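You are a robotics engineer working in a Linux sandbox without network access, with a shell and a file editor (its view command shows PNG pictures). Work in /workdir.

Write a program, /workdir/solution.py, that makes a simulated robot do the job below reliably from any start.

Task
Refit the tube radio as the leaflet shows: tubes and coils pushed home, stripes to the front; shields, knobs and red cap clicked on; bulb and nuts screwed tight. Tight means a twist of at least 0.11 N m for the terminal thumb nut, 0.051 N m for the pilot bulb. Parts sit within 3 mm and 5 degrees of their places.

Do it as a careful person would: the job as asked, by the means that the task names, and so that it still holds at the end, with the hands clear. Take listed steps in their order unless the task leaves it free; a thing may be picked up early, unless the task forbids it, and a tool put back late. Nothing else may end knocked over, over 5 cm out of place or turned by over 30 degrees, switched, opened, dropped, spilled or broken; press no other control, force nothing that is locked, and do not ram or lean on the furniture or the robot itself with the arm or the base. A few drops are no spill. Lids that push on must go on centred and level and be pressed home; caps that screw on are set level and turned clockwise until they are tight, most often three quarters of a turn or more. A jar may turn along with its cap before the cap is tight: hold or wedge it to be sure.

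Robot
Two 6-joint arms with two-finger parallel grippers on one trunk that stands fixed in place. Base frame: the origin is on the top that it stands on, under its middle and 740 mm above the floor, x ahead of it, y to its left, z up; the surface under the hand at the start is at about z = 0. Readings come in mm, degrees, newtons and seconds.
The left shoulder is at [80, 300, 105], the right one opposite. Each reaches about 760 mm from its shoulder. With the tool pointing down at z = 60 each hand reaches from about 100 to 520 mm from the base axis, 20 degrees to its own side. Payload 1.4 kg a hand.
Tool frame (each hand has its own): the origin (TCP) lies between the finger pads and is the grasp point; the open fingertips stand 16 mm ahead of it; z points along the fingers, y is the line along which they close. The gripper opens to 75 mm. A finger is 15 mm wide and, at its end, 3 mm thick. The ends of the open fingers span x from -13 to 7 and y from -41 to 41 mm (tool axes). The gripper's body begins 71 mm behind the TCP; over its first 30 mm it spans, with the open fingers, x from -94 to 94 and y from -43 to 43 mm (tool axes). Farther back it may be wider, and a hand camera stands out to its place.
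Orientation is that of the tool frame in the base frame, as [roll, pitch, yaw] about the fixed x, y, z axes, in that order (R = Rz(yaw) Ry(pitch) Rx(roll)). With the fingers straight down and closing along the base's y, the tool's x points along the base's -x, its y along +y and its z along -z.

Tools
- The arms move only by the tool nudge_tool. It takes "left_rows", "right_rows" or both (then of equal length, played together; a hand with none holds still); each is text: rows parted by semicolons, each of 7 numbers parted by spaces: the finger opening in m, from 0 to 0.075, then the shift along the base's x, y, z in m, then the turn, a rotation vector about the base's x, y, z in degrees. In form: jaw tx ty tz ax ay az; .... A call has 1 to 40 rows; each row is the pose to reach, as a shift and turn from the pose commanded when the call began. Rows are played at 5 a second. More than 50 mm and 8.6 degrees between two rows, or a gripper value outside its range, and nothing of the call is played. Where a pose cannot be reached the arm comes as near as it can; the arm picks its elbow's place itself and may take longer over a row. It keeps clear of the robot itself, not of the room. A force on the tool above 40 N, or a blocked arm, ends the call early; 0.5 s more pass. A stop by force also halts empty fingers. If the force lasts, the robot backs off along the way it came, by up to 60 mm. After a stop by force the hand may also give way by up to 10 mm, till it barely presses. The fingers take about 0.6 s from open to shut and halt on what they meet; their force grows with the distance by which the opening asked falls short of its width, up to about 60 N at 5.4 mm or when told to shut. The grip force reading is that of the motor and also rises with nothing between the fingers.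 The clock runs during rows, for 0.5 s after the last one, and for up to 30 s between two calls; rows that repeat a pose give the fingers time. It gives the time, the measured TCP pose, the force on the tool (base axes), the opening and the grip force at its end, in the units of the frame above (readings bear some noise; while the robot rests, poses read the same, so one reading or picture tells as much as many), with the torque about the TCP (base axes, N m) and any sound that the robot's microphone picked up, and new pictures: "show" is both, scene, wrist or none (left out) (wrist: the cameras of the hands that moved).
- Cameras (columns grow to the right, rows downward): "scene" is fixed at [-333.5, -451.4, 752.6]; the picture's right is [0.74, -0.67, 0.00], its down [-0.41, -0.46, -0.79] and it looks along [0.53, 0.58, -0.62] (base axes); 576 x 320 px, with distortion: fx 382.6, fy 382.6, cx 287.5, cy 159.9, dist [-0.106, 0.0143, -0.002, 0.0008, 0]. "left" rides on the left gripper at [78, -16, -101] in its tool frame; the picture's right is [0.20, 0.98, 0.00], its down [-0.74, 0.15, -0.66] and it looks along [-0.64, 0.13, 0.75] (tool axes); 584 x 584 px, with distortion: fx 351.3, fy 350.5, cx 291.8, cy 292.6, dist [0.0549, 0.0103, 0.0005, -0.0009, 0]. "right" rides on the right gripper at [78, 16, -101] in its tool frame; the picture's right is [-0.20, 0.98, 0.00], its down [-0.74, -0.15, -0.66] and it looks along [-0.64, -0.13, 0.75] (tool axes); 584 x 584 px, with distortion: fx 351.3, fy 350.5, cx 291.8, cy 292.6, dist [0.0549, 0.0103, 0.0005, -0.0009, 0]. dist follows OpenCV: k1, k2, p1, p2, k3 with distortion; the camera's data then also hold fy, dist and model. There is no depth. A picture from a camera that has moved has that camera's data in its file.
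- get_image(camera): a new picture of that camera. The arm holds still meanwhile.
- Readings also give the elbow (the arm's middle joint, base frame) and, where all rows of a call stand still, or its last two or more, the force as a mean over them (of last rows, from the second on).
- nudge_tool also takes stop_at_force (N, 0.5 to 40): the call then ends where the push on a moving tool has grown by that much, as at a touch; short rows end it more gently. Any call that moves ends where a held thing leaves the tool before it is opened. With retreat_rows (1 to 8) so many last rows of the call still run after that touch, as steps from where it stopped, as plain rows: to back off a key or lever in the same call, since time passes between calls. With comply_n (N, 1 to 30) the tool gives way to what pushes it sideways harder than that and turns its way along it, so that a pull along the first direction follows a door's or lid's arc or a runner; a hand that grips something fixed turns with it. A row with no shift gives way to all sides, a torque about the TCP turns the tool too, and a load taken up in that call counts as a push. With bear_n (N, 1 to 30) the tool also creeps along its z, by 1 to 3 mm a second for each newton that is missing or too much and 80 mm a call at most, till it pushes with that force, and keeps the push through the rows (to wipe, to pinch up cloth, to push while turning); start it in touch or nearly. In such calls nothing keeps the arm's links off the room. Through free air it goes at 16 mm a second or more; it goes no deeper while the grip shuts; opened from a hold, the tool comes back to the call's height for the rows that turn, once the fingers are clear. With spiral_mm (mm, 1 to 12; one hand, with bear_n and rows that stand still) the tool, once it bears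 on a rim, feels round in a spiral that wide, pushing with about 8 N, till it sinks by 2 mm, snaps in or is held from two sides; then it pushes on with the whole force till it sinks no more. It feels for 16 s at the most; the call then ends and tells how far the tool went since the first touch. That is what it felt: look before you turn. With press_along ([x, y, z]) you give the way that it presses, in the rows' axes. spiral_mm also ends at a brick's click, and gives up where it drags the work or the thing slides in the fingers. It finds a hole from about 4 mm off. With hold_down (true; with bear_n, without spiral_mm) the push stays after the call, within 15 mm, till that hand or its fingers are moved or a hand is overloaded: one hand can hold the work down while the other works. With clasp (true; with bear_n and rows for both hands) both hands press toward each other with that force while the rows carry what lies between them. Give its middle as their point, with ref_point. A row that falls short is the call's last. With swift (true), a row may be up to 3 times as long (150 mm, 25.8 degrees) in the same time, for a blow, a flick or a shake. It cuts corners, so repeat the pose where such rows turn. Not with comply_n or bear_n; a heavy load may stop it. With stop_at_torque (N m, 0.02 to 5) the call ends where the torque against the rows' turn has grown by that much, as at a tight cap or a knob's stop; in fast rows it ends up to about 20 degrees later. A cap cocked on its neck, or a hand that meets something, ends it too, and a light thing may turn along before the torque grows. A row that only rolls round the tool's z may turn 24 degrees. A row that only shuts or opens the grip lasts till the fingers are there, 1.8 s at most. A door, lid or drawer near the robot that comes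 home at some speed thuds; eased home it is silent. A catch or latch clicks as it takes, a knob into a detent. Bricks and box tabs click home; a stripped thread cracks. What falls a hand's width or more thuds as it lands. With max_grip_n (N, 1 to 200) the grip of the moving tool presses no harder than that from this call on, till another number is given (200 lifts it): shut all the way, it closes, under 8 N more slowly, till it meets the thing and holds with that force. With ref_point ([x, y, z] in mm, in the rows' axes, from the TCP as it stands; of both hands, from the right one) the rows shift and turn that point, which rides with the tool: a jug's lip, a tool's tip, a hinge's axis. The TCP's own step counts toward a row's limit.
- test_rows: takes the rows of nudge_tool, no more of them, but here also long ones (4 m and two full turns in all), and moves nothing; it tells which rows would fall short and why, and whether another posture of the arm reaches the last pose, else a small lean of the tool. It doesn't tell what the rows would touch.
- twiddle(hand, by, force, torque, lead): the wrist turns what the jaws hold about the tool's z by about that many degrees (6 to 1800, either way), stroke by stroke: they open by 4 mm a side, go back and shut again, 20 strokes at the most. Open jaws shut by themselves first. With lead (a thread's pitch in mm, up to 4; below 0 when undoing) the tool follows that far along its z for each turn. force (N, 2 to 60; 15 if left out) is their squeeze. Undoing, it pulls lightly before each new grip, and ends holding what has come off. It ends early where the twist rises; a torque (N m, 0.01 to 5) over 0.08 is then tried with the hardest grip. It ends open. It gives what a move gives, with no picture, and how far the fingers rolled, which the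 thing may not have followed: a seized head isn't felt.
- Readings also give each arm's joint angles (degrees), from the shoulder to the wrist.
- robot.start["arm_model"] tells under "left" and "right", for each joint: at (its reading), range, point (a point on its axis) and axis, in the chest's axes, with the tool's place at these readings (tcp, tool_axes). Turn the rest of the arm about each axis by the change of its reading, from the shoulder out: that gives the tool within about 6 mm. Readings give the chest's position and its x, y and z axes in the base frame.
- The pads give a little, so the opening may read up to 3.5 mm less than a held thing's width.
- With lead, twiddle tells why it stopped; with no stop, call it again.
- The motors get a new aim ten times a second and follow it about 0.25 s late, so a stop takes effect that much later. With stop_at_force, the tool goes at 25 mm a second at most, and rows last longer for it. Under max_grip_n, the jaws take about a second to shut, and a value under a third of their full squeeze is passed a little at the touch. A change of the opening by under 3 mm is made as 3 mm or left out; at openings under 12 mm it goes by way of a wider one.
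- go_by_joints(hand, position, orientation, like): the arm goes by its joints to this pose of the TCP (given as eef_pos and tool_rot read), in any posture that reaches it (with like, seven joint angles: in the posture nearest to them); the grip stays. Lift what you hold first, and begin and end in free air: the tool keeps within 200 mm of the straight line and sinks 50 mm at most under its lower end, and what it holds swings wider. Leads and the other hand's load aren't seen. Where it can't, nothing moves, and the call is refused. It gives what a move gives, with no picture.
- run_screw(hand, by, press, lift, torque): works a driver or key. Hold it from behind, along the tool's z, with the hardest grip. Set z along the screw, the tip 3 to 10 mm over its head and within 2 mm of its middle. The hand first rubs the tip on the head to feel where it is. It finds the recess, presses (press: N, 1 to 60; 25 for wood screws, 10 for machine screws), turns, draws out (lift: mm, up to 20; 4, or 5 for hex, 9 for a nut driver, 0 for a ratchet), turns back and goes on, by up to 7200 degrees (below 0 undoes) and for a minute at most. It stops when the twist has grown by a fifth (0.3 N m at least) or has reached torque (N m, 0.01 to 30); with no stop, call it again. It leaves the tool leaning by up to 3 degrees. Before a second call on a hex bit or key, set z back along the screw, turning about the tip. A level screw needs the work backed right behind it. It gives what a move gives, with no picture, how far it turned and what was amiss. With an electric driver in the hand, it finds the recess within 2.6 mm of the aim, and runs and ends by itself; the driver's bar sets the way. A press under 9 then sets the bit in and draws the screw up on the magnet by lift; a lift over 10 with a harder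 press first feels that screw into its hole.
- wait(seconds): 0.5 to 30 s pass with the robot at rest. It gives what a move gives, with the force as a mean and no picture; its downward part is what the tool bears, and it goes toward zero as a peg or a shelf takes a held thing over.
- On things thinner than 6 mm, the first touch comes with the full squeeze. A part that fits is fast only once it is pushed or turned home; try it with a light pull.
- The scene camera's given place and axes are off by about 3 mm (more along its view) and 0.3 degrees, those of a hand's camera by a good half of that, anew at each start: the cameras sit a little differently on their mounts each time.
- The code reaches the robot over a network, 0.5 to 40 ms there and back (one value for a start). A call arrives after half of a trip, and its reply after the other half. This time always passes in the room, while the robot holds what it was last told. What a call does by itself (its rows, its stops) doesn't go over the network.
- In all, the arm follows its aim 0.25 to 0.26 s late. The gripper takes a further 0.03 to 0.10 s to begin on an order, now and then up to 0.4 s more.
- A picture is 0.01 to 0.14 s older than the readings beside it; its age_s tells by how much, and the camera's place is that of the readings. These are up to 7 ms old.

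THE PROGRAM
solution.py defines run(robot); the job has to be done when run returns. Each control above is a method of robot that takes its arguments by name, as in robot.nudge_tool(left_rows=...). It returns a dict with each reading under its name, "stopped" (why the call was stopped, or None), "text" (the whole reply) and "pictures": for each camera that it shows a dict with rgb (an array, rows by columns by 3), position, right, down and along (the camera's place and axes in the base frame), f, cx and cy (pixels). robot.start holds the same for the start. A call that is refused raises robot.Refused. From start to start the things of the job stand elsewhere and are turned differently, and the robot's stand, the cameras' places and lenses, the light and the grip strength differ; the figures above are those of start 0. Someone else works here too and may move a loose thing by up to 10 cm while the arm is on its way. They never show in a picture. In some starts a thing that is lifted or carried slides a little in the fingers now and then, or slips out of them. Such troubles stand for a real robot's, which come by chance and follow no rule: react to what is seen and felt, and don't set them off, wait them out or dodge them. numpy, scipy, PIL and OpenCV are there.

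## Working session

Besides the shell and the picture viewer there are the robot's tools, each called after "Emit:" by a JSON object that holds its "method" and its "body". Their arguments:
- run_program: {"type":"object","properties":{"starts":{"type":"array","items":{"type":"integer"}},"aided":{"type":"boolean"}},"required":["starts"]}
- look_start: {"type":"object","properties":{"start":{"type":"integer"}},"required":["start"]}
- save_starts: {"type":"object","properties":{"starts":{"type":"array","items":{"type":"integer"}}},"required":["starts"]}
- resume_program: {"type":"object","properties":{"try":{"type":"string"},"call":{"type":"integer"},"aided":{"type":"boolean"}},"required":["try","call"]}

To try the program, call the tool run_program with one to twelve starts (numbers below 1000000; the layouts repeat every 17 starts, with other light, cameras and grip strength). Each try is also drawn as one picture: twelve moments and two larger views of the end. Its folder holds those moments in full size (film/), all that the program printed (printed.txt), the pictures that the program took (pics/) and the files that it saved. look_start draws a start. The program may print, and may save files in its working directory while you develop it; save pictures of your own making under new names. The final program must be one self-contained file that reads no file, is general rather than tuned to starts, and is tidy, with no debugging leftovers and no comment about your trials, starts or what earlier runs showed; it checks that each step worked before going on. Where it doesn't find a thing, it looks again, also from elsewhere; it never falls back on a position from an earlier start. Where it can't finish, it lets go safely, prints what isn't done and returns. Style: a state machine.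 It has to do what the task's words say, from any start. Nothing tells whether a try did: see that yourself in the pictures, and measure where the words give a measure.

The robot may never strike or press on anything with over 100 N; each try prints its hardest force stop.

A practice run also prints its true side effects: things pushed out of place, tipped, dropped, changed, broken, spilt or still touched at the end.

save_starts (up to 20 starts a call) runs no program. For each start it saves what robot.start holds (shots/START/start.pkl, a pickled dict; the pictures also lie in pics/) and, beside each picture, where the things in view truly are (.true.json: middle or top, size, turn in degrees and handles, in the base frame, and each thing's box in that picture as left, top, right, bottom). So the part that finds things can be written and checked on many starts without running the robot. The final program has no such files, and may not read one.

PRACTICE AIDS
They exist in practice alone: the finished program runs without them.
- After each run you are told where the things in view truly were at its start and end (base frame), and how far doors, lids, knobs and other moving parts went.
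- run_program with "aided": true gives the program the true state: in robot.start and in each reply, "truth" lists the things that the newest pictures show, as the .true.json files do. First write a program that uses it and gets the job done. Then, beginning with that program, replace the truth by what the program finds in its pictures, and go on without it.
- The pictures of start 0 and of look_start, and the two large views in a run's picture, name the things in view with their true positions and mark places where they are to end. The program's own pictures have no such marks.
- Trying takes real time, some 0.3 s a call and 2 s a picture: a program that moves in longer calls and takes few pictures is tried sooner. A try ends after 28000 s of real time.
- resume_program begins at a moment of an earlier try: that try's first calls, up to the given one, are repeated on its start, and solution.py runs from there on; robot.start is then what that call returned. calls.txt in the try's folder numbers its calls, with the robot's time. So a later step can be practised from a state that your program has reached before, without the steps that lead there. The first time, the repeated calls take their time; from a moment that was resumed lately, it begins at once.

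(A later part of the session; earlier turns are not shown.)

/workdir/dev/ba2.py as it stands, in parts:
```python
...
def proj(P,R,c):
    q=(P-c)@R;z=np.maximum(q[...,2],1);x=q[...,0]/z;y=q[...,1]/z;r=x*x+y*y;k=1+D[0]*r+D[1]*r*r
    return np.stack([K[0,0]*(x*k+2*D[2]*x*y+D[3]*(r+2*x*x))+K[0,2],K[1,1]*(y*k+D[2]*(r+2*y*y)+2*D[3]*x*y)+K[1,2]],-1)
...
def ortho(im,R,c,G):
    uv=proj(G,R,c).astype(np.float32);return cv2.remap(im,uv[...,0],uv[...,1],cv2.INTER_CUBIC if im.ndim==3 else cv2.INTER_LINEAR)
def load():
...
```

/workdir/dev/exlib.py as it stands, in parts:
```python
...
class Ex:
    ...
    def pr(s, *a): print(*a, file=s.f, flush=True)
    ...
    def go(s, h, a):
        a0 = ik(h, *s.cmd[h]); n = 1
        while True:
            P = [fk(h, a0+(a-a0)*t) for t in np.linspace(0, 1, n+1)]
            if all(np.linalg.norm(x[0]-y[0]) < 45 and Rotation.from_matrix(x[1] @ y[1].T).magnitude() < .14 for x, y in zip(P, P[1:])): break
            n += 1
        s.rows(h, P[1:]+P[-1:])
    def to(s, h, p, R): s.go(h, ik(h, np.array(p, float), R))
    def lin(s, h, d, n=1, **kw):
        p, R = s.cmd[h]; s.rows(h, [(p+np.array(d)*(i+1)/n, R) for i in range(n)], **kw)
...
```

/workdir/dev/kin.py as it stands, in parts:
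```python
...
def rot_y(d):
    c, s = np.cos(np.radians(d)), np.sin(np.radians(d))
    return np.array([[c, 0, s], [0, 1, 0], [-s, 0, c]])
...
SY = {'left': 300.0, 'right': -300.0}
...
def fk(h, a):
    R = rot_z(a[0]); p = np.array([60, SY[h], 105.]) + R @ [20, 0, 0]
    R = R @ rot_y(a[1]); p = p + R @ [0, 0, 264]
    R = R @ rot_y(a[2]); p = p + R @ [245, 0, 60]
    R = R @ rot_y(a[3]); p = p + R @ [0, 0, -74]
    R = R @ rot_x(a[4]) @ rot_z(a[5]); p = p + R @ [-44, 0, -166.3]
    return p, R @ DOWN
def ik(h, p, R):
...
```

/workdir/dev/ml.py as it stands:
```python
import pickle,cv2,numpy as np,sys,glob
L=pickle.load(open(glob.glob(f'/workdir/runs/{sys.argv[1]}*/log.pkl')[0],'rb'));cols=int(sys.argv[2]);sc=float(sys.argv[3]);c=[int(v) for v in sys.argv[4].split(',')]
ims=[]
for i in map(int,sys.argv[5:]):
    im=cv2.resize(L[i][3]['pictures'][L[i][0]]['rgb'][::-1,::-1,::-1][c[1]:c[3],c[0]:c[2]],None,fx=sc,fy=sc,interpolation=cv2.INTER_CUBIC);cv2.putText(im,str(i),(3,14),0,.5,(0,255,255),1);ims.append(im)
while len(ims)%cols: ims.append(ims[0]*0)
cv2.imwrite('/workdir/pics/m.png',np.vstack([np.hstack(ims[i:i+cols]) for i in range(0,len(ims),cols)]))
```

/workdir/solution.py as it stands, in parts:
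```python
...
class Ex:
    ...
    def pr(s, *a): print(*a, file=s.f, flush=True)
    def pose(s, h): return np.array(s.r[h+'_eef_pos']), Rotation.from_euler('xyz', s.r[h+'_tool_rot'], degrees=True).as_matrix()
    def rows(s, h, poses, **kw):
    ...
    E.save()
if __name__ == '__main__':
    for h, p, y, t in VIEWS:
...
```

View /workdir/pics/m.png

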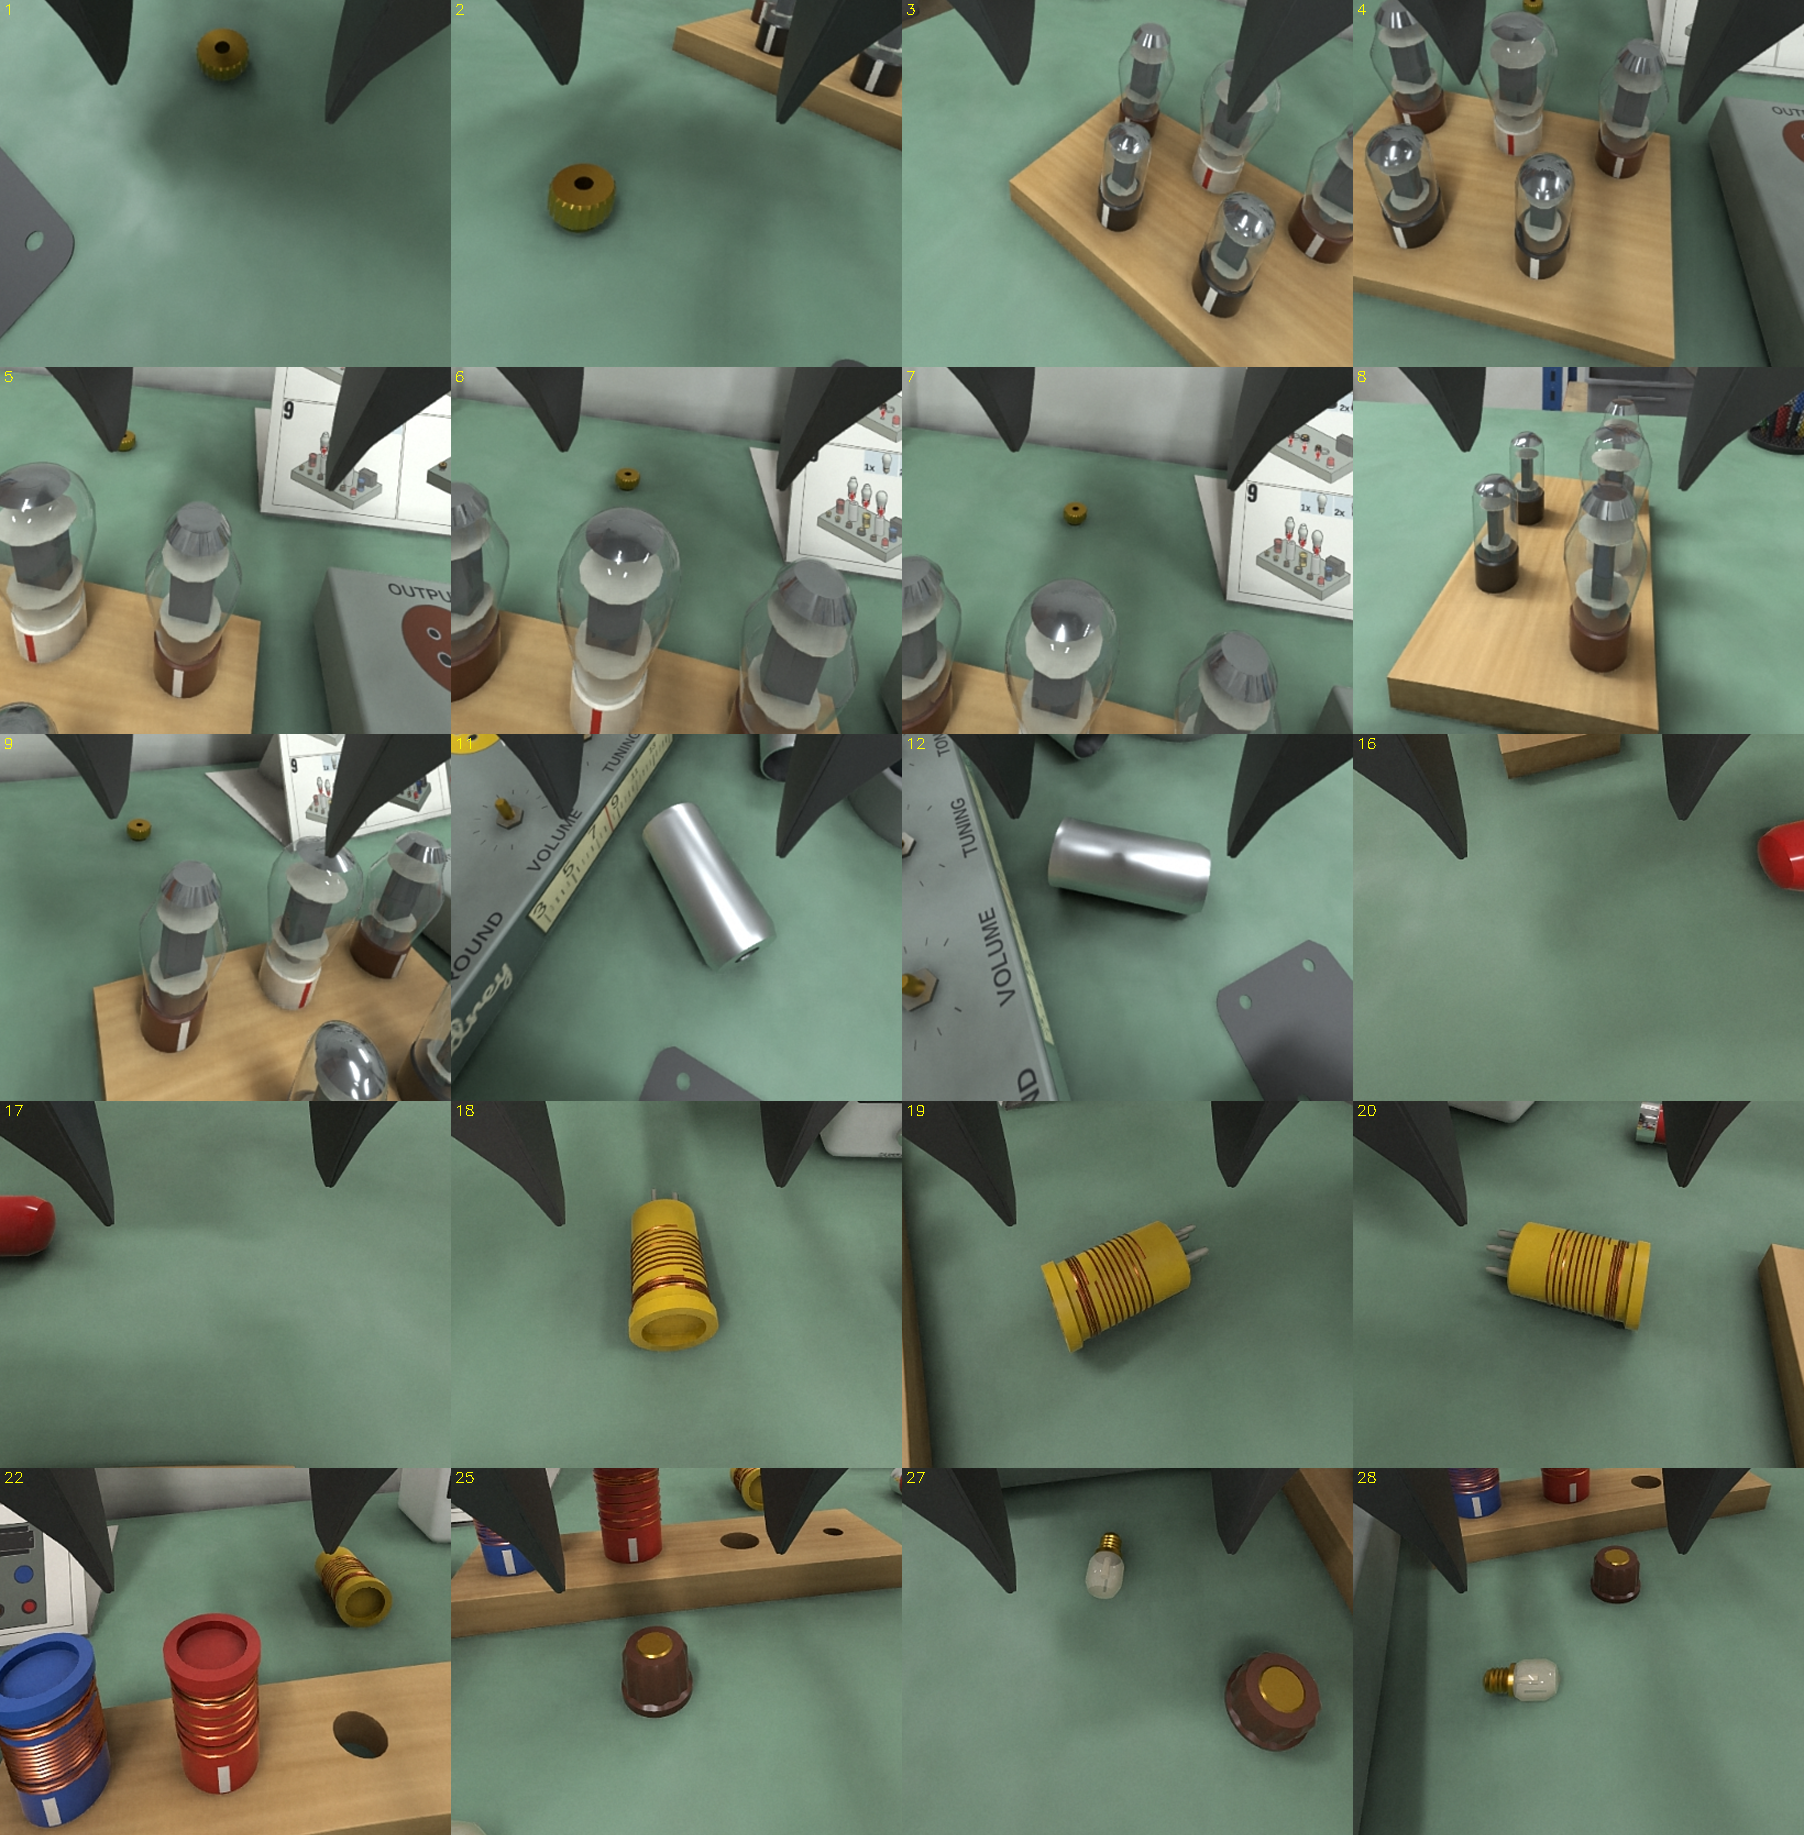

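```bash
cd /workdir/dev; python3 ml.py 006 4 1.2 110,90,470,480 30 31 32 33 34 35 36 37
```

```text
(no output)
```

View /workdir/pics/m.png

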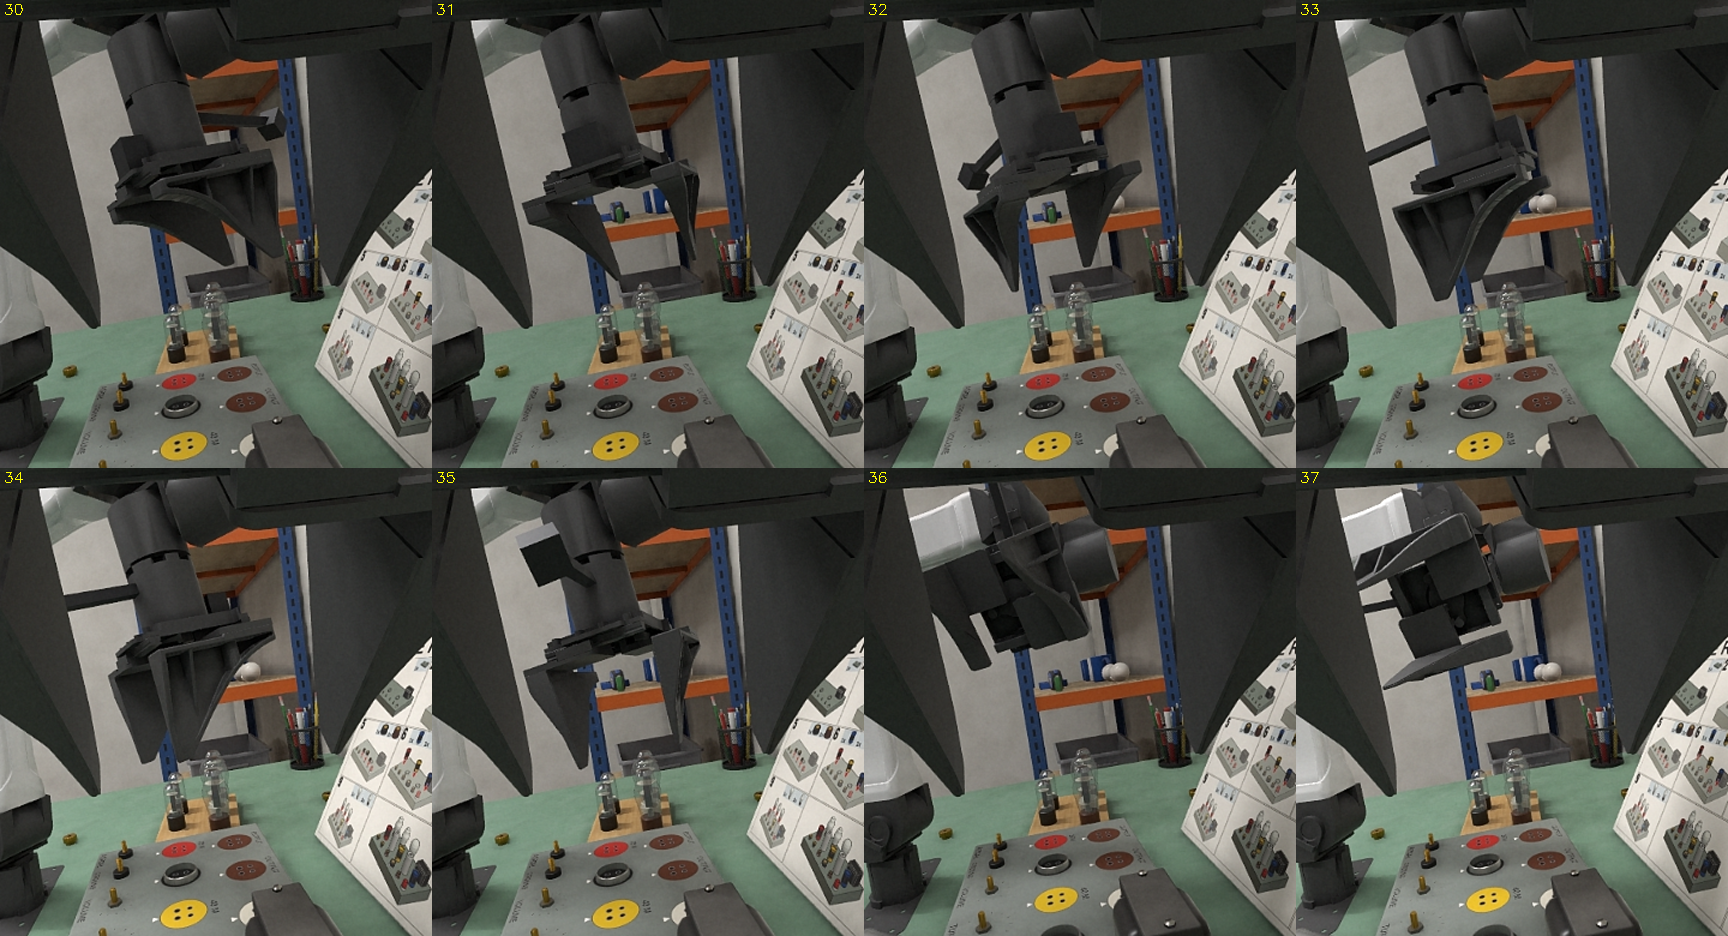

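```bash
mkdir -p /workdir/src; cd /workdir/src; cat > 00_head.py <<'EOF'
"""Refit the tube radio in the order of its leaflet.

Lengths are in mm, angles in degrees, forces in N; a pose is a 4 x 4 matrix. Each arm is first
calibrated on the print of the chassis. A state machine (class Job) then takes the parts one by
one: find, plan, pick, carry, fit and check, setting a part down for a new grip where needed.
"""
import itertools
from dataclasses import dataclass, field
from functools import lru_cache

import cv2
import numpy as np
from scipy import ndimage
from scipy.spatial.transform import Rotation
EOF
cat > 10_geometry.py <<'EOF'
# ---------------------------------------------------------------------------------- geometry

UP = np.array([0.0, 0.0, 1.0])


def rot(axis, angle):
    """Turns about the coordinate axis 0, 1 or 2; angle may be an array."""
    angle = np.radians(angle)
    i, j = (axis + 1) % 3, (axis + 2) % 3
    out = np.zeros(np.shape(angle) + (3, 3))
    out[..., axis, axis] = 1
    out[..., i, i] = out[..., j, j] = np.cos(angle)
    out[..., j, i] = np.sin(angle)
    out[..., i, j] = -out[..., j, i]
    return out


def from_rotvec(vector):
    return Rotation.from_rotvec(np.array(vector, float), degrees=True).as_matrix()


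def to_rotvec(matrix):
    return Rotation.from_matrix(matrix).as_rotvec(degrees=True)


def pose(place=(0, 0, 0), axes=np.eye(3)):
    place = np.asarray(place, float)
    out = np.zeros(np.broadcast_shapes(place.shape[:-1], axes.shape[:-2]) + (4, 4))
    out[..., :3, :3], out[..., :3, 3], out[..., 3, 3] = axes, place, 1
    return out


def turned(axes, vector):
    return np.einsum('...ij,...j->...i', axes, vector)


def inverse(frame):
    axes = np.swapaxes(frame[..., :3, :3], -1, -2)
    return pose(-turned(axes, frame[..., :3, 3]), axes)


def placed(frame, points):
    """Points given in one frame, expressed in its parent."""
    return np.asarray(points, float) @ frame[:3, :3].T + frame[:3, 3]


def shifted(frame, shift):
    return pose(frame[..., :3, 3] + shift, frame[..., :3, :3])


def twisted(frame, twist):
    """The frame shifted by twist[:3] and turned on the spot by twist[3:]."""
    return pose(frame[:3, 3] + twist[:3], from_rotvec(twist[3:]) @ frame[:3, :3])


def twist_between(start, end):
    turn = to_rotvec(end[..., :3, :3] @ np.swapaxes(start[..., :3, :3], -1, -2))
    return np.concatenate([end[..., :3, 3] - start[..., :3, 3], turn], -1)


def length(vector):
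    return np.linalg.norm(vector, axis=-1)


def unit(vector):
    return vector / np.maximum(length(vector), 1e-9)[..., None]


def heading(vector):
    return np.degrees(np.arctan2(vector[..., 1], vector[..., 0]))


def wrapped(angle):
    return (angle + 180) % 360 - 180


def angle_between(a, b):
    return np.degrees(np.arccos(np.clip(np.sum(a * b, -1), -1, 1)))


def ring(radius, height, angles):
    angles = np.radians(angles)
    return np.stack(np.broadcast_arrays(radius * np.cos(angles), radius * np.sin(angles),
                                        height), -1).astype(float)
EOF
cat > 20_kinematics.py <<'EOF'
# -------------------------------------------------------------------------------- kinematics

SHOULDER = {'left': np.array([60.0, 300.0, 105.0]), 'right': np.array([60.0, -300.0, 105.0])}
JOINT_AXES = (2, 1, 1, 1, 0, 2)
LINKS = np.array([[20, 0, 0], [0, 0, 264], [245, 0, 60], [0, 0, -74], [0, 0, 0],
                  [-44, 0, -166.3]])
LINK_MASSES = ((1, 1.47, (0, 0, 132)), (2, 0.98, (125, 0, 54)), (3, 0.47, (55, 0, -55)),
               (4, 0.4, (0, 0, -5)), (5, 0.7, (-15, 0, -75)))
JOINT_LOW = np.array([-145.0, -84, -84, -174, -84, -114])
JOINT_HIGH = np.array([145.0, 114, 81, -4.5, 84, 114])
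STIFFNESS = np.radians([80.0, 80, 80, 10, 10, 10])  # N m per degree
FINGERS_DOWN = np.diag([-1.0, 1.0, -1.0])


def chain(hand, joints):
    """The pose of the TCP, and each link's origin and axes, for joint angles (..., 6)."""
    axes, place, origins, frames = np.eye(3), SHOULDER[hand], [], []
    for i, axis in enumerate(JOINT_AXES):
        axes = axes @ rot(axis, joints[..., i])
        origins.append(np.broadcast_to(place, axes.shape[:-1]))
        frames.append(axes)
        place = place + axes @ LINKS[i]
    return pose(place, axes @ FINGERS_DOWN), origins, frames


def forward(hand, joints):
    return chain(hand, joints)[0]


def backward(hand, tool):
    """Joint angles for tool poses, elbow up; NaN where a pose is too far off."""
    axes = tool[..., :3, :3]
    wrist = tool[..., :3, 3] + axes @ LINKS[5] - SHOULDER[hand]
    swing = heading(wrist)
    rest = rot(2, -swing) @ axes @ FINGERS_DOWN
    lean = np.degrees(np.arcsin(np.clip(-rest[..., 1, 2], -1, 1)))
    pitch = np.arctan2(rest[..., 0, 2], rest[..., 2, 2])
    roll = np.degrees(np.arctan2(rest[..., 1, 0], rest[..., 1, 1]))
    out = length(wrist[..., :2]) + 74 * np.sin(pitch) - 20
    up = wrist[..., 2] + 74 * np.cos(pitch)
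    upper, fore, span = LINKS[1, 2], length(LINKS[2]), np.hypot(out, up)
    span = np.where((span > 30) & (span < upper + fore - 3), span, np.nan)
    at_shoulder = np.arccos((upper ** 2 + span ** 2 - fore ** 2) / (2 * upper * span))
    at_elbow = np.arccos((upper ** 2 + fore ** 2 - span ** 2) / (2 * upper * fore))
    shoulder = np.degrees(np.arctan2(out, up) - at_shoulder)
    elbow = 180 - np.degrees(at_elbow + np.arctan2(LINKS[2, 0], LINKS[2, 2]))
    return np.stack([swing, shoulder, elbow, np.degrees(pitch) - shoulder - elbow, lean, roll], -1)


def joint_room(joints):
    """Degrees left to the nearest joint limit; negative beyond one or out of reach."""
    return np.nan_to_num(np.minimum(joints - JOINT_LOW, JOINT_HIGH - joints).min(-1), nan=-99)


def joint_torques(hand, joints, force, point):
    """Torques (N m) about the joints from a force that acts at a point of the hand."""
    _, origins, frames = chain(hand, joints)
    return np.array([frames[i][:, axis] @ np.cross(point - origins[i], force) / 1000
                     for i, axis in enumerate(JOINT_AXES)])


def weight_torques(hand, joints):
    _, origins, frames = chain(hand, joints)
    out = np.zeros(np.shape(joints))
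    for link, mass, centre in LINK_MASSES:
        at = origins[link] + frames[link] @ centre
        for i in range(1, link + 1):
            lever, axis = at - origins[i], frames[i][..., JOINT_AXES[i]]
            out[..., i] += 0.00981 * mass * (axis[..., 1] * lever[..., 0]
                                             - axis[..., 0] * lever[..., 1])
    return out


class Calibration:
    """Where a hand and its camera truly are, given the joint readings.

    The values are: shift (3) and tilt (2) of the arm's foot, joint offsets (6), sag of four
    joints per N m of weight, and shift (3) and turn (3) of the camera on its mount.
    """
    EXPECTED = np.r_[np.zeros(11), 0.04, 0.05, 0.35, 0.7, np.zeros(6)]
    SPREAD = np.r_[15, 15, 8, 0.6, 1.2, 2, 1, 1, 3, 3, 3, 0.02, 0.04, 0.15, 0.25,
                   1, 1, 1, 0.12, 0.12, 0.12]
    NOISE = np.diag([0.3, 0.3, 0.2, 0.07, 0.07, 0.07]) ** 2

    def __init__(self, hand, given_mount):
        self.hand, self.given_mount = hand, given_mount
        self.values = self.EXPECTED.copy()
        self.covariance = np.diag(self.SPREAD ** 2)
        self.sightings = []

    def foot(self, values):
        axes = from_rotvec([values[3], values[4], 0])
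        return pose(values[:3] + SHOULDER[self.hand] - axes @ SHOULDER[self.hand], axes)

    def bend(self, joints, values):
        return values[5:11] + np.r_[0, values[11:15], 0] * weight_torques(self.hand, joints)

    def tool(self, joints, values=None):
        values = self.values if values is None else values
        return self.foot(values) @ forward(self.hand, joints + self.bend(joints, values))

    def mount(self, values=None):
        return twisted(self.given_mount, (self.values if values is None else values)[15:])

    def joints(self, tool):
        """The readings at which the hand truly has these poses."""
        true = backward(self.hand, inverse(self.foot(self.values)) @ tool)
        return true - self.bend(true - self.values[5:11], self.values)

    def sensitivity(self, joints):
        """The camera's poses at these readings and their change with each value."""
        def camera(values):
            return self.tool(joints, values) @ self.mount(values)
        now = camera(self.values)
        steps = np.eye(len(self.values)) * 1e-3
        return now, np.stack([twist_between(now, camera(self.values + s)) for s in steps], -1) * 1e3

    def doubt(self, joints):
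        """Covariance of the camera's pose at these readings."""
        change = self.sensitivity(joints)[1]
        return change @ self.covariance @ np.swapaxes(change, -1, -2) + self.NOISE

    def learn(self, joints, camera, covariance):
        """Take in one more measured camera pose."""
        whiten = np.linalg.inv(np.linalg.cholesky(covariance + self.NOISE))
        self.sightings.append((joints, camera, whiten))
        joints, cameras, whiten = (np.array(column) for column in zip(*self.sightings))
        for step in range(3):
            now, change = self.sensitivity(joints)
            miss, change = turned(whiten, twist_between(now, cameras)), whiten @ change
            robust = step > 0 or len(joints) > 6
            weight = 1 / (1 + robust * np.sum(miss ** 2, -1) / 30)
            normal = np.einsum('n,nij,nik->jk', weight, change, change) + np.diag(self.SPREAD ** -2)
            pull = (np.einsum('n,nij,ni->j', weight, change, miss)
                    + (self.EXPECTED - self.values) / self.SPREAD ** 2)
            self.covariance = np.linalg.inv(normal)
            self.values = self.values + self.covariance @ pull
EOF
cd ../dev; cat > build.py <<'EOF'
import glob,sys
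src='\n\n'.join(open(f).read() for f in sorted(glob.glob('/workdir/src/*.py')))
open('/workdir/dev/sol.py','w').write(src)
if len(sys.argv)>1:
    extra=[] if sys.argv[1]=='final' else sys.argv[1:]
    open('/workdir/solution.py','w').write(src+''.join('\n\n'+open('/workdir/dev/'+e+'.py').read() for e in extra))
EOF
python3 build.py; cat > off1.py <<'EOF'
from sol import *
import pickle,ba,kin
np.set_printoptions(precision=2,suppress=True,linewidth=170)
V=[v for v in pickle.load(open('V2.pkl','rb')) if v['n']>20]
def rd(r,h): return pose(r[h+'_eef_pos'],Rotation.from_euler('xyz',r[h+'_tool_rot'],degrees=True).as_matrix())
CAL={}
for s in (1,10):
  for h in SHOULDER:
    W=[v for v in V if v['s']==s and v['h']==h]
    M=np.array([inverse(rd(v['r'],h))@pose(v['c0'],v['R0']) for v in W]);M=pose(M[:,:3,3].mean(0),Rotation.from_matrix(M[:,:3,:3]).mean().as_matrix())
    c=Calibration(h,M);prev=0
    for v in W:
        a=backward(h,rd(v['r'],h));b=a.copy();b[0]-=.11*np.sign(a[0]-prev);prev=a[0]
        c.learn(b,pose(v['c']+v['C']+[0,0,8],v['R']),np.eye(6)*1e-4)
    J,Cm,_=map(np.array,zip(*c.sightings));print(s,h,twist_between(c.tool(J)@c.mount(),Cm).std(0),c.values,np.sqrt(np.diag(c.covariance))[15:18])
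    CAL[s,h]=(M,c.values,c.covariance)
pickle.dump(CAL,open('CAL.pkl','wb'))
EOF
python3 off1.py
cat > rect.py <<'EOF'
from sol import *
import pickle,ba
np.set_printoptions(precision=2,suppress=True,linewidth=170)
def rd(r,h): return pose(r[h+'_eef_pos'],Rotation.from_euler('xyz',r[h+'_tool_rot'],degrees=True).as_matrix())
C={}
for (s,h),(M,v,cov) in pickle.load(open('CAL.pkl','rb')).items(): C[s,h]=Calibration(h,M);C[s,h].values=v;C[s,h].covariance=cov
L=pickle.load(open('/workdir/runs/006_start1/log.pkl','rb'))
def toolp(i,h): return C[1,h].tool(backward(h,rd(L[i][2],h)))
def cam(i): h=L[i][0];return toolp(i,h)@C[1,h].mount(),L[i][3]['pictures'][h]['rgb']
def rect(T,im,o,ex,ey,xr,yr,S,step,gamma=1):
    v,u=np.mgrid[0:int((yr[1]-yr[0])*S),0:int((xr[1]-xr[0])*S)];P=o+(xr[0]+u/S)[...,None]*ex+(yr[1]-v/S)[...,None]*ey
    r=(255*(ba.ortho(im,T[:3,:3],T[:3,3],P)/255)**gamma).astype(np.uint8)[...,::-1].copy();g=r.copy()
    for x in range(-400,400,step):
        a=int(round((x-xr[0])*S));b=int(round((yr[1]-x)*S));cv2.line(g,(a,0),(a,2000),(255,255,0),1);cv2.line(g,(0,b),(2000,b),(255,255,0),1)
    r=cv2.addWeighted(r,.75,g,.25,0)
    for x in range(-400,400,step*2):
        cv2.putText(r,str(x),(int((x-xr[0])*S)-8,10),0,.35,(0,255,255));cv2.putText(r,str(x),(0,int((yr[1]-x)*S)+3),0,.35,(0,255,255))
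    return r
def show(rows):
    rows=[np.hstack([np.pad(i,((0,max(j.shape[0] for j in r)-i.shape[0]),(0,2),(0,0))) for i in r]) for r in rows];W=max(r.shape[1] for r in rows)
    cv2.imwrite('/workdir/pics/m.png',np.vstack([np.pad(r,((0,2),(0,W-r.shape[1]),(0,0))) for r in rows]))
if __name__=='__main__':
    ims=[]
    for i in range(30,38): print(i,(inverse(toolp(i,'left'))@cam(i)[0])[:3,3])
    for i,o,ex,ey in ((30,[0,-40,0],0,2),(33,[0,40,0],0,2),(34,[0,40,0],0,2),(34,[0,0,0],0,2),(35,[0,0,0],1,2),(32,[-44,0,0],1,2),(37,[0,0,-70],0,1),(30,[0,-16,0],0,2)):
        T=toolp(i,'left');ims.append(rect(*cam(i),placed(T,o),T[:3,ex],-T[:3,ey],(-130,100) if ex==0 else (-100,100),(-30,230) if ey==2 else (-110,110),2,10,.55))
    show([ims[:4],ims[4:]])
EOF
python3 rect.py
```

```text
1 left [0.17 0.25 0.15 0.06 0.06 0.05] [14.02 -0.51 -3.69  0.1  -1.2  -0.    0.31  0.36  3.16 -0.12 -0.6   0.04  0.06  0.5   0.72  0.   -0.27 -1.15 -0.05  0.06  0.01] [0.09 0.26 0.27]
1 right [0.28 0.24 0.17 0.05 0.06 0.07] [ 9.29  1.3  -3.68  0.12 -0.7  -0.17  0.29 -0.39  2.93  0.42  3.17  0.03  0.04  0.27  0.89 -1.11 -1.04  0.98  0.03 -0.1   0.02] [0.1  0.26 0.29]
10 left [0.21 0.35 0.19 0.05 0.06 0.06] [ 4.42  1.19 -1.39  0.09 -1.55  0.54  0.69  0.42  0.73 -1.62  0.43  0.04  0.05  0.54  0.85  0.89  0.15  0.3  -0.05  0.07 -0.01] [0.1  0.26 0.25]
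10 right [0.19 0.16 0.23 0.04 0.08 0.04] [ 9.37  4.37 -5.82  0.13 -0.88  0.65  0.31 -0.86  3.33 -2.65  1.86  0.04  0.08  0.25  0.77 -0.04  1.34  1.23 -0.08  0.02 -0.04] [0.11 0.26 0.26]
30 [-212.6   315.12  -15.16]
31 [-384.6   106.43  -18.22]
32 [-360.2  -165.93  -17.07]
33 [-150.26 -341.43  -18.77]
34 [ 122.35 -316.49  -19.15]
35 [ 297.04 -104.64  -19.34]
36 [   7.1  -140.01  322.65]
37 [-184.91  -49.78  321.7 ]
```

View /workdir/pics/m.png

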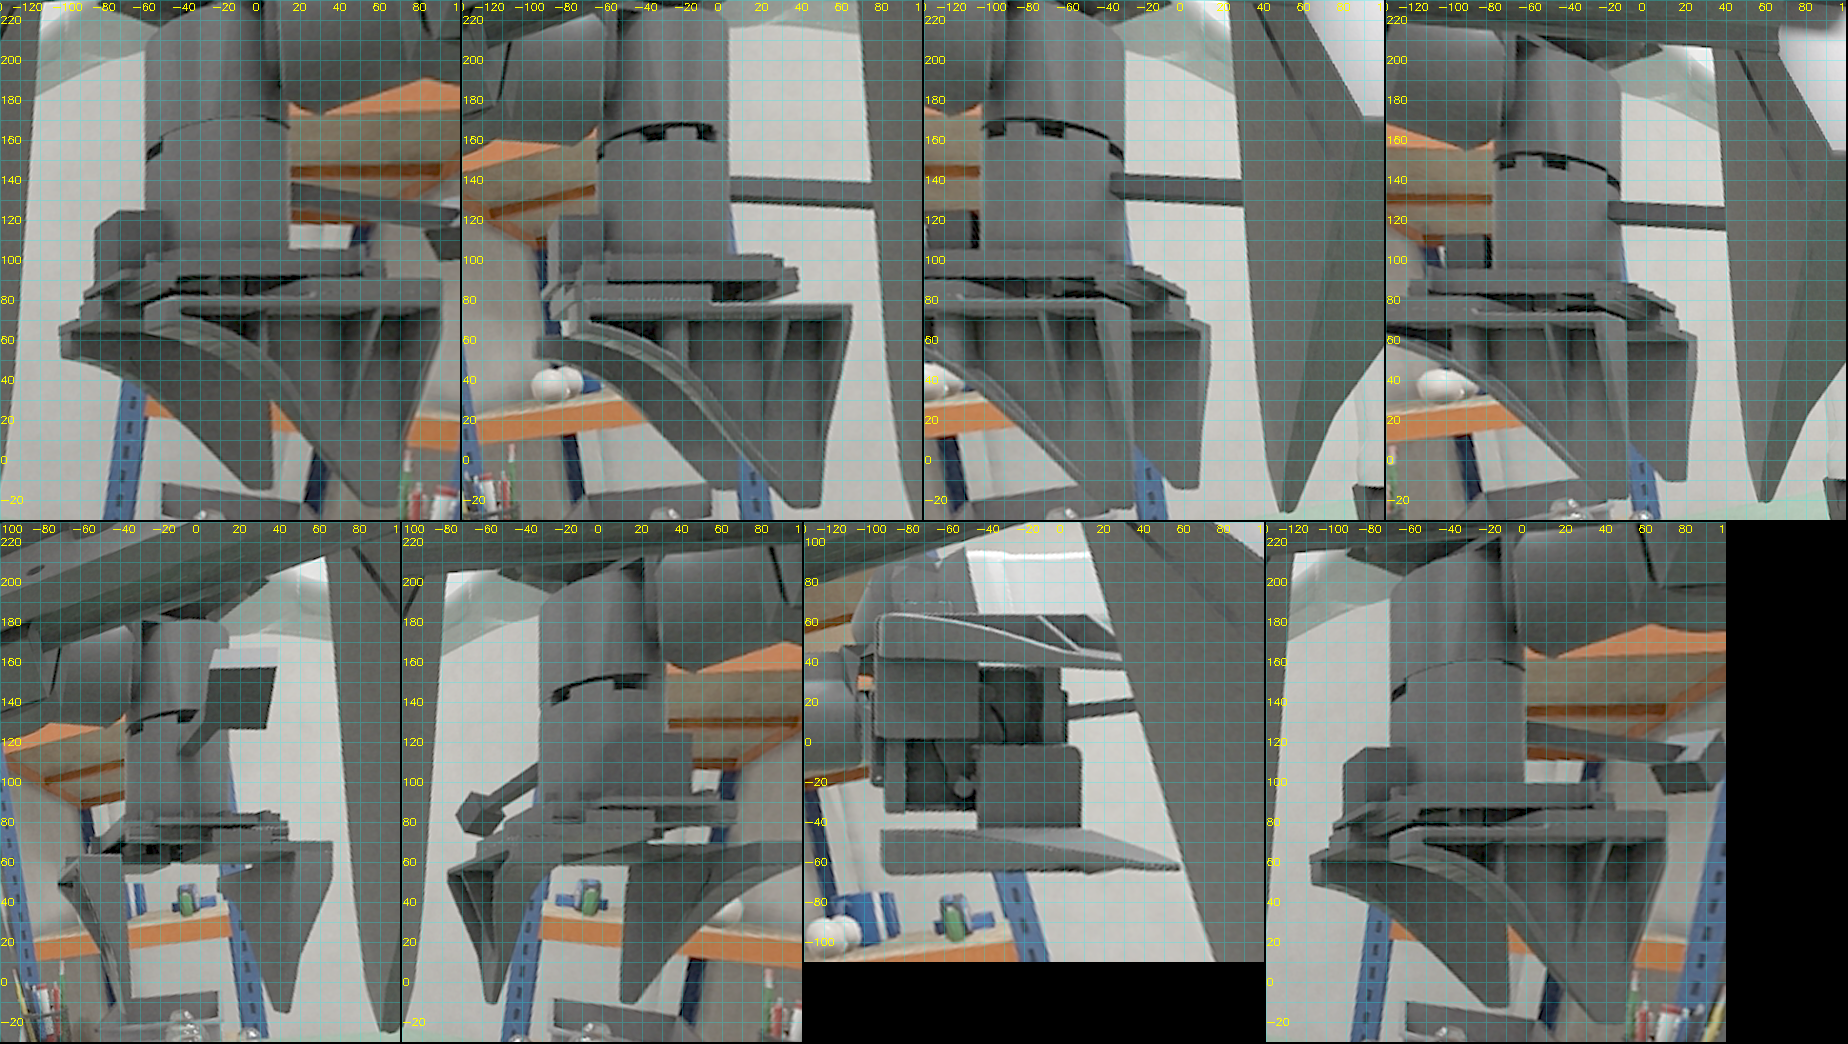

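```bash
cd /workdir/dev; cat > rect2.py <<'EOF'
from rect import *
V=[v for v in pickle.load(open('V2.pkl','rb')) if v['n']>20]
rows=[[],[],[],[]]
for o in ([-70,102,0],[-70,-88,0],[-70,-148,0],[-4,-70,0]):
    o=np.array(o,float);best=[]
    for v in V:
        uv=ba.proj(o+[[0,0,0],[0,0,25]],v['R'],v['c']).astype(int)
        if uv.min()>30 and uv.max()<550 and v['m'][uv[:,1],uv[:,0]].all():
            d=v['c']-o;best.append((length(d)**3/length(d[:2])**2,len(best),v))
    for k in range(1):
        v=sorted(best)[k][2];d=v['c']-o;print(o,np.degrees(np.arctan2(d[2],length(d[:2]))),length(d))
        rows[0].append(rect(pose(v['c'],v['R']),v['im'],o,unit(np.cross(UP,d)),UP,(-24,24),(-14,30),9,2,.7))
for i,o,yaw,R,S,st in ((28,[235,-122,7.5],73,22,10,2),(20,[480,-286,17],-89,44,5,5),(12,[104,129,20],-37,55,4,5),(15,[437,-408,13.5],87,31,7,5)):
    T,im=cam(i);o=np.array(o,float);ex=rot(2,yaw)[:,0];d=T[:3,3]-o;print(angle_between(unit(d),ex),length(d))
    rows[1].append(rect(T,im,o,ex,unit(np.cross(d,ex)),(-R,R),(-R*.6,R*.6),S,st,.8))
for i,o,R,H,S,st in ((2,[83,487,0],16,(-12,26),9,2),(25,[282,-182,0],18,(-12,30),9,2),(22,[359,-177,20],24,(-20,80),5,5),(8,[270,405,20],22,(-15,85),5,5),(8,[336,362,20],28,(-20,110),4,5),(5,[344,431,20],30,(-20,115),4,5),(21,[422,15,0],25,(-14,36),7,2)):
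    T,im=cam(i);o=np.array(o,float)
    if i==21:
        v=min([v for v in V if v['s']==1 and (lambda u:u.min()>30 and u.max()<550 and v['m'][u[1]-12:u[1]+12,u[0]-20:u[0]+20].all())(ba.proj(o-[275,110,40],v['R'],v['c']).astype(int))],key=lambda v:length(v['c']-o+[275,110,50]));T,im=pose(v['c']+[275,110,50],v['R']),v['im']
    d=T[:3,3]-o;print(np.degrees(np.arctan2(d[2],length(d[:2]))),length(d))
    rows[2].append(rect(T,im,o,unit(np.cross(UP,d)),UP,(-R,R),H,S,st,.8))
show(rows[:3])
EOF
python3 rect2.py
```

```text
[-70. 102.   0.] 36.303512874385056 289.7389035666327
[-70. -88.   0.] 34.983674088535096 291.04635356958795
[ -70. -148.    0.] 29.32499499617264 340.7146815473957
[ -4. -70.   0.] 34.50072817986253 344.13326948617026
97.18261019597652 170.11406603023084
121.35822487981952 180.8320187778625
93.00512215820379 221.86327849949333
84.545046583495 239.59271457802208
44.91759374867941 158.6876764735168
45.06240502496959 165.754108285012
52.59861437307425 192.06907685687042
42.05385039387486 283.01460531263007
49.54895827302016 249.12106723264753
54.37626547386742 249.39150520095453
63.039720837833656 309.2449158238642
```

View /workdir/pics/m.png

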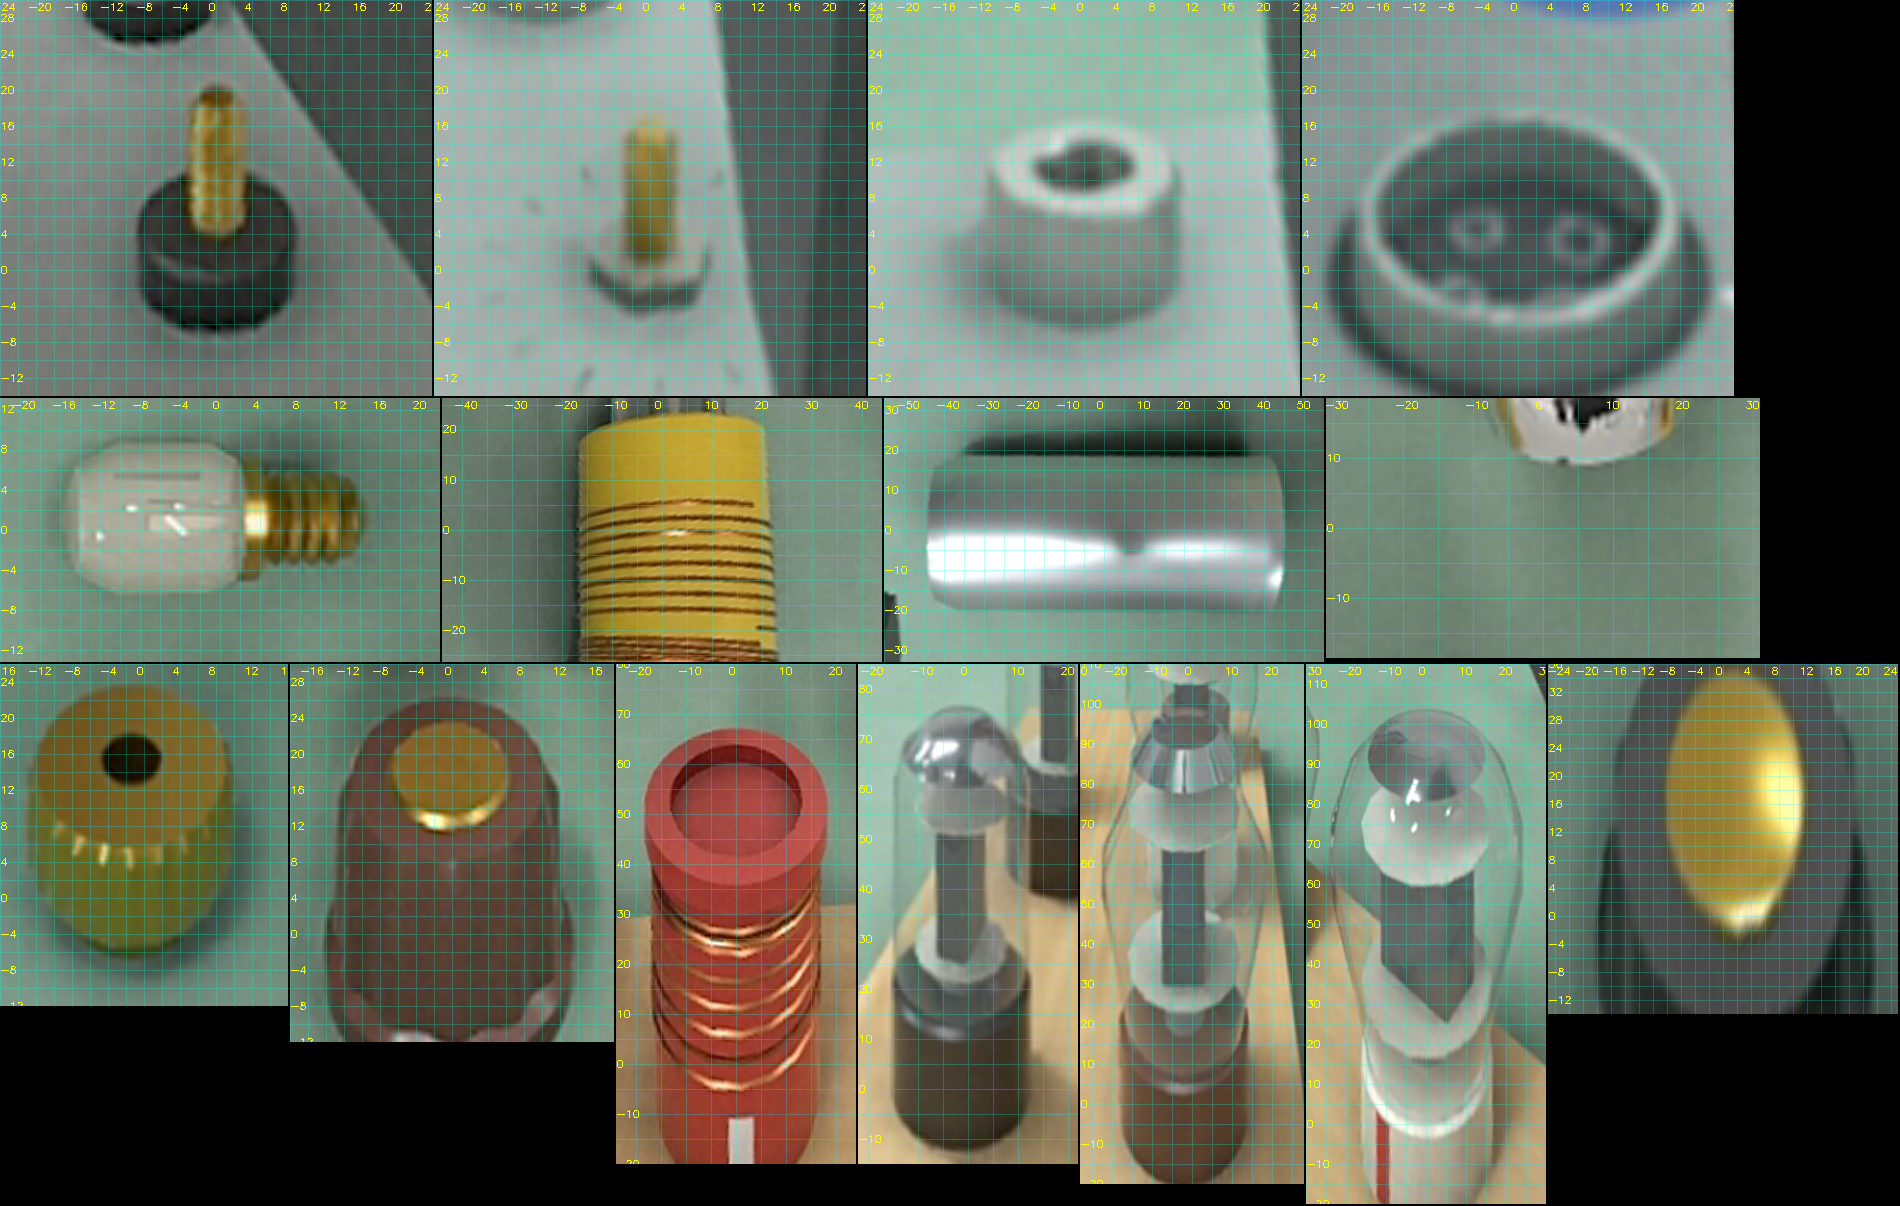

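```bash
cd /workdir/dev && cat > ex5.py <<'EOF'
def run(robot):
    E = Ex(robot); rng = np.random.default_rng(0); np.set_printoptions(precision=2)
    for h in SY:
        E.to(h, E.cmd[h][0]+[-20, 0, 60], rot_y(-15) @ E.cmd[h][1])
        a0 = np.array([0, 0, -8, -12, 0, 0.]); q = lambda: ik(h, *E.pose(h))
        J = lambda A: E.rows(h, [fk(h, a) for a in A])
        E.go(h, a0); lead = {}
        for s in (1, -1, 1, -1):
            J([a0+s*t for t in (-1, -.5, 0, .5, 1, 1.5)]); lead[s] = a0+s*1.5-q(); E.pr(h, 'lead', s, lead[s], E.r[h+'_ft_force'])
        band = (lead[1]-lead[-1])/2; bias = (lead[1]+lead[-1])/2
        for name, per, n, amp in (('dither1', 1, 12, 2.5), ('dither2', 2, 16, 1.5), ('dither2b', 2, 16, 2.2)):
            out = []
            for k in range(6):
                t = a0+rng.normal(0, 1, 6); J([t])
                J([t+bias+band*amp*[1, 1, -1, 1, 1, 1]*np.ones(6)*(1-i/n)*(-1)**(i//per) for i in range(n+1)])
                out.append(E.pose(h)[0]-fk(h, t)[0])
            E.pr(name, np.mean(out, 0), np.std(out, 0))
        out = []
        for k in range(6):
            t = a0+rng.normal(0, 1, 6); o = []
            for i in range(4):
                e = t-q(); c = t+bias+band*np.sign(e)*(abs(e) > .05)*(1+.1*i); c0 = ik(h, *E.cmd[h]); J([c0+(c-c0)*.7, c0+(c-c0)*.92, c]); o.append(np.linalg.norm(E.pose(h)[0]-fk(h, t)[0]))
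            out.append(o)
        E.pr('lead', np.round(out, 1).tolist())
        out = []
        for k in range(6):
            t = a0+rng.normal(0, 1, 6); o = []; J([t])
            for i in range(5):
                E.lin(h, (fk(h, t)[0]-E.pose(h)[0])*.8, 2); o.append(np.linalg.norm(E.pose(h)[0]-fk(h, t)[0]))
            out.append(o)
        E.pr('plain', np.round(out, 1).tolist())
        E.go(h, np.array([0, -30, -10, -10, 0, 0.]))
    E.pr(robot.test_rows(right_rows='0.075 0 0 0.05 0 0 0; 0.075 0 0 0 0 60 0; 0.075 -0.2 0.28 -0.1 0 0 0'))
EOF
sed '/^if __name__/,$d' kin.py | cat - exlib.py ex5.py > ../solution.py
```

```text
(no output)
```

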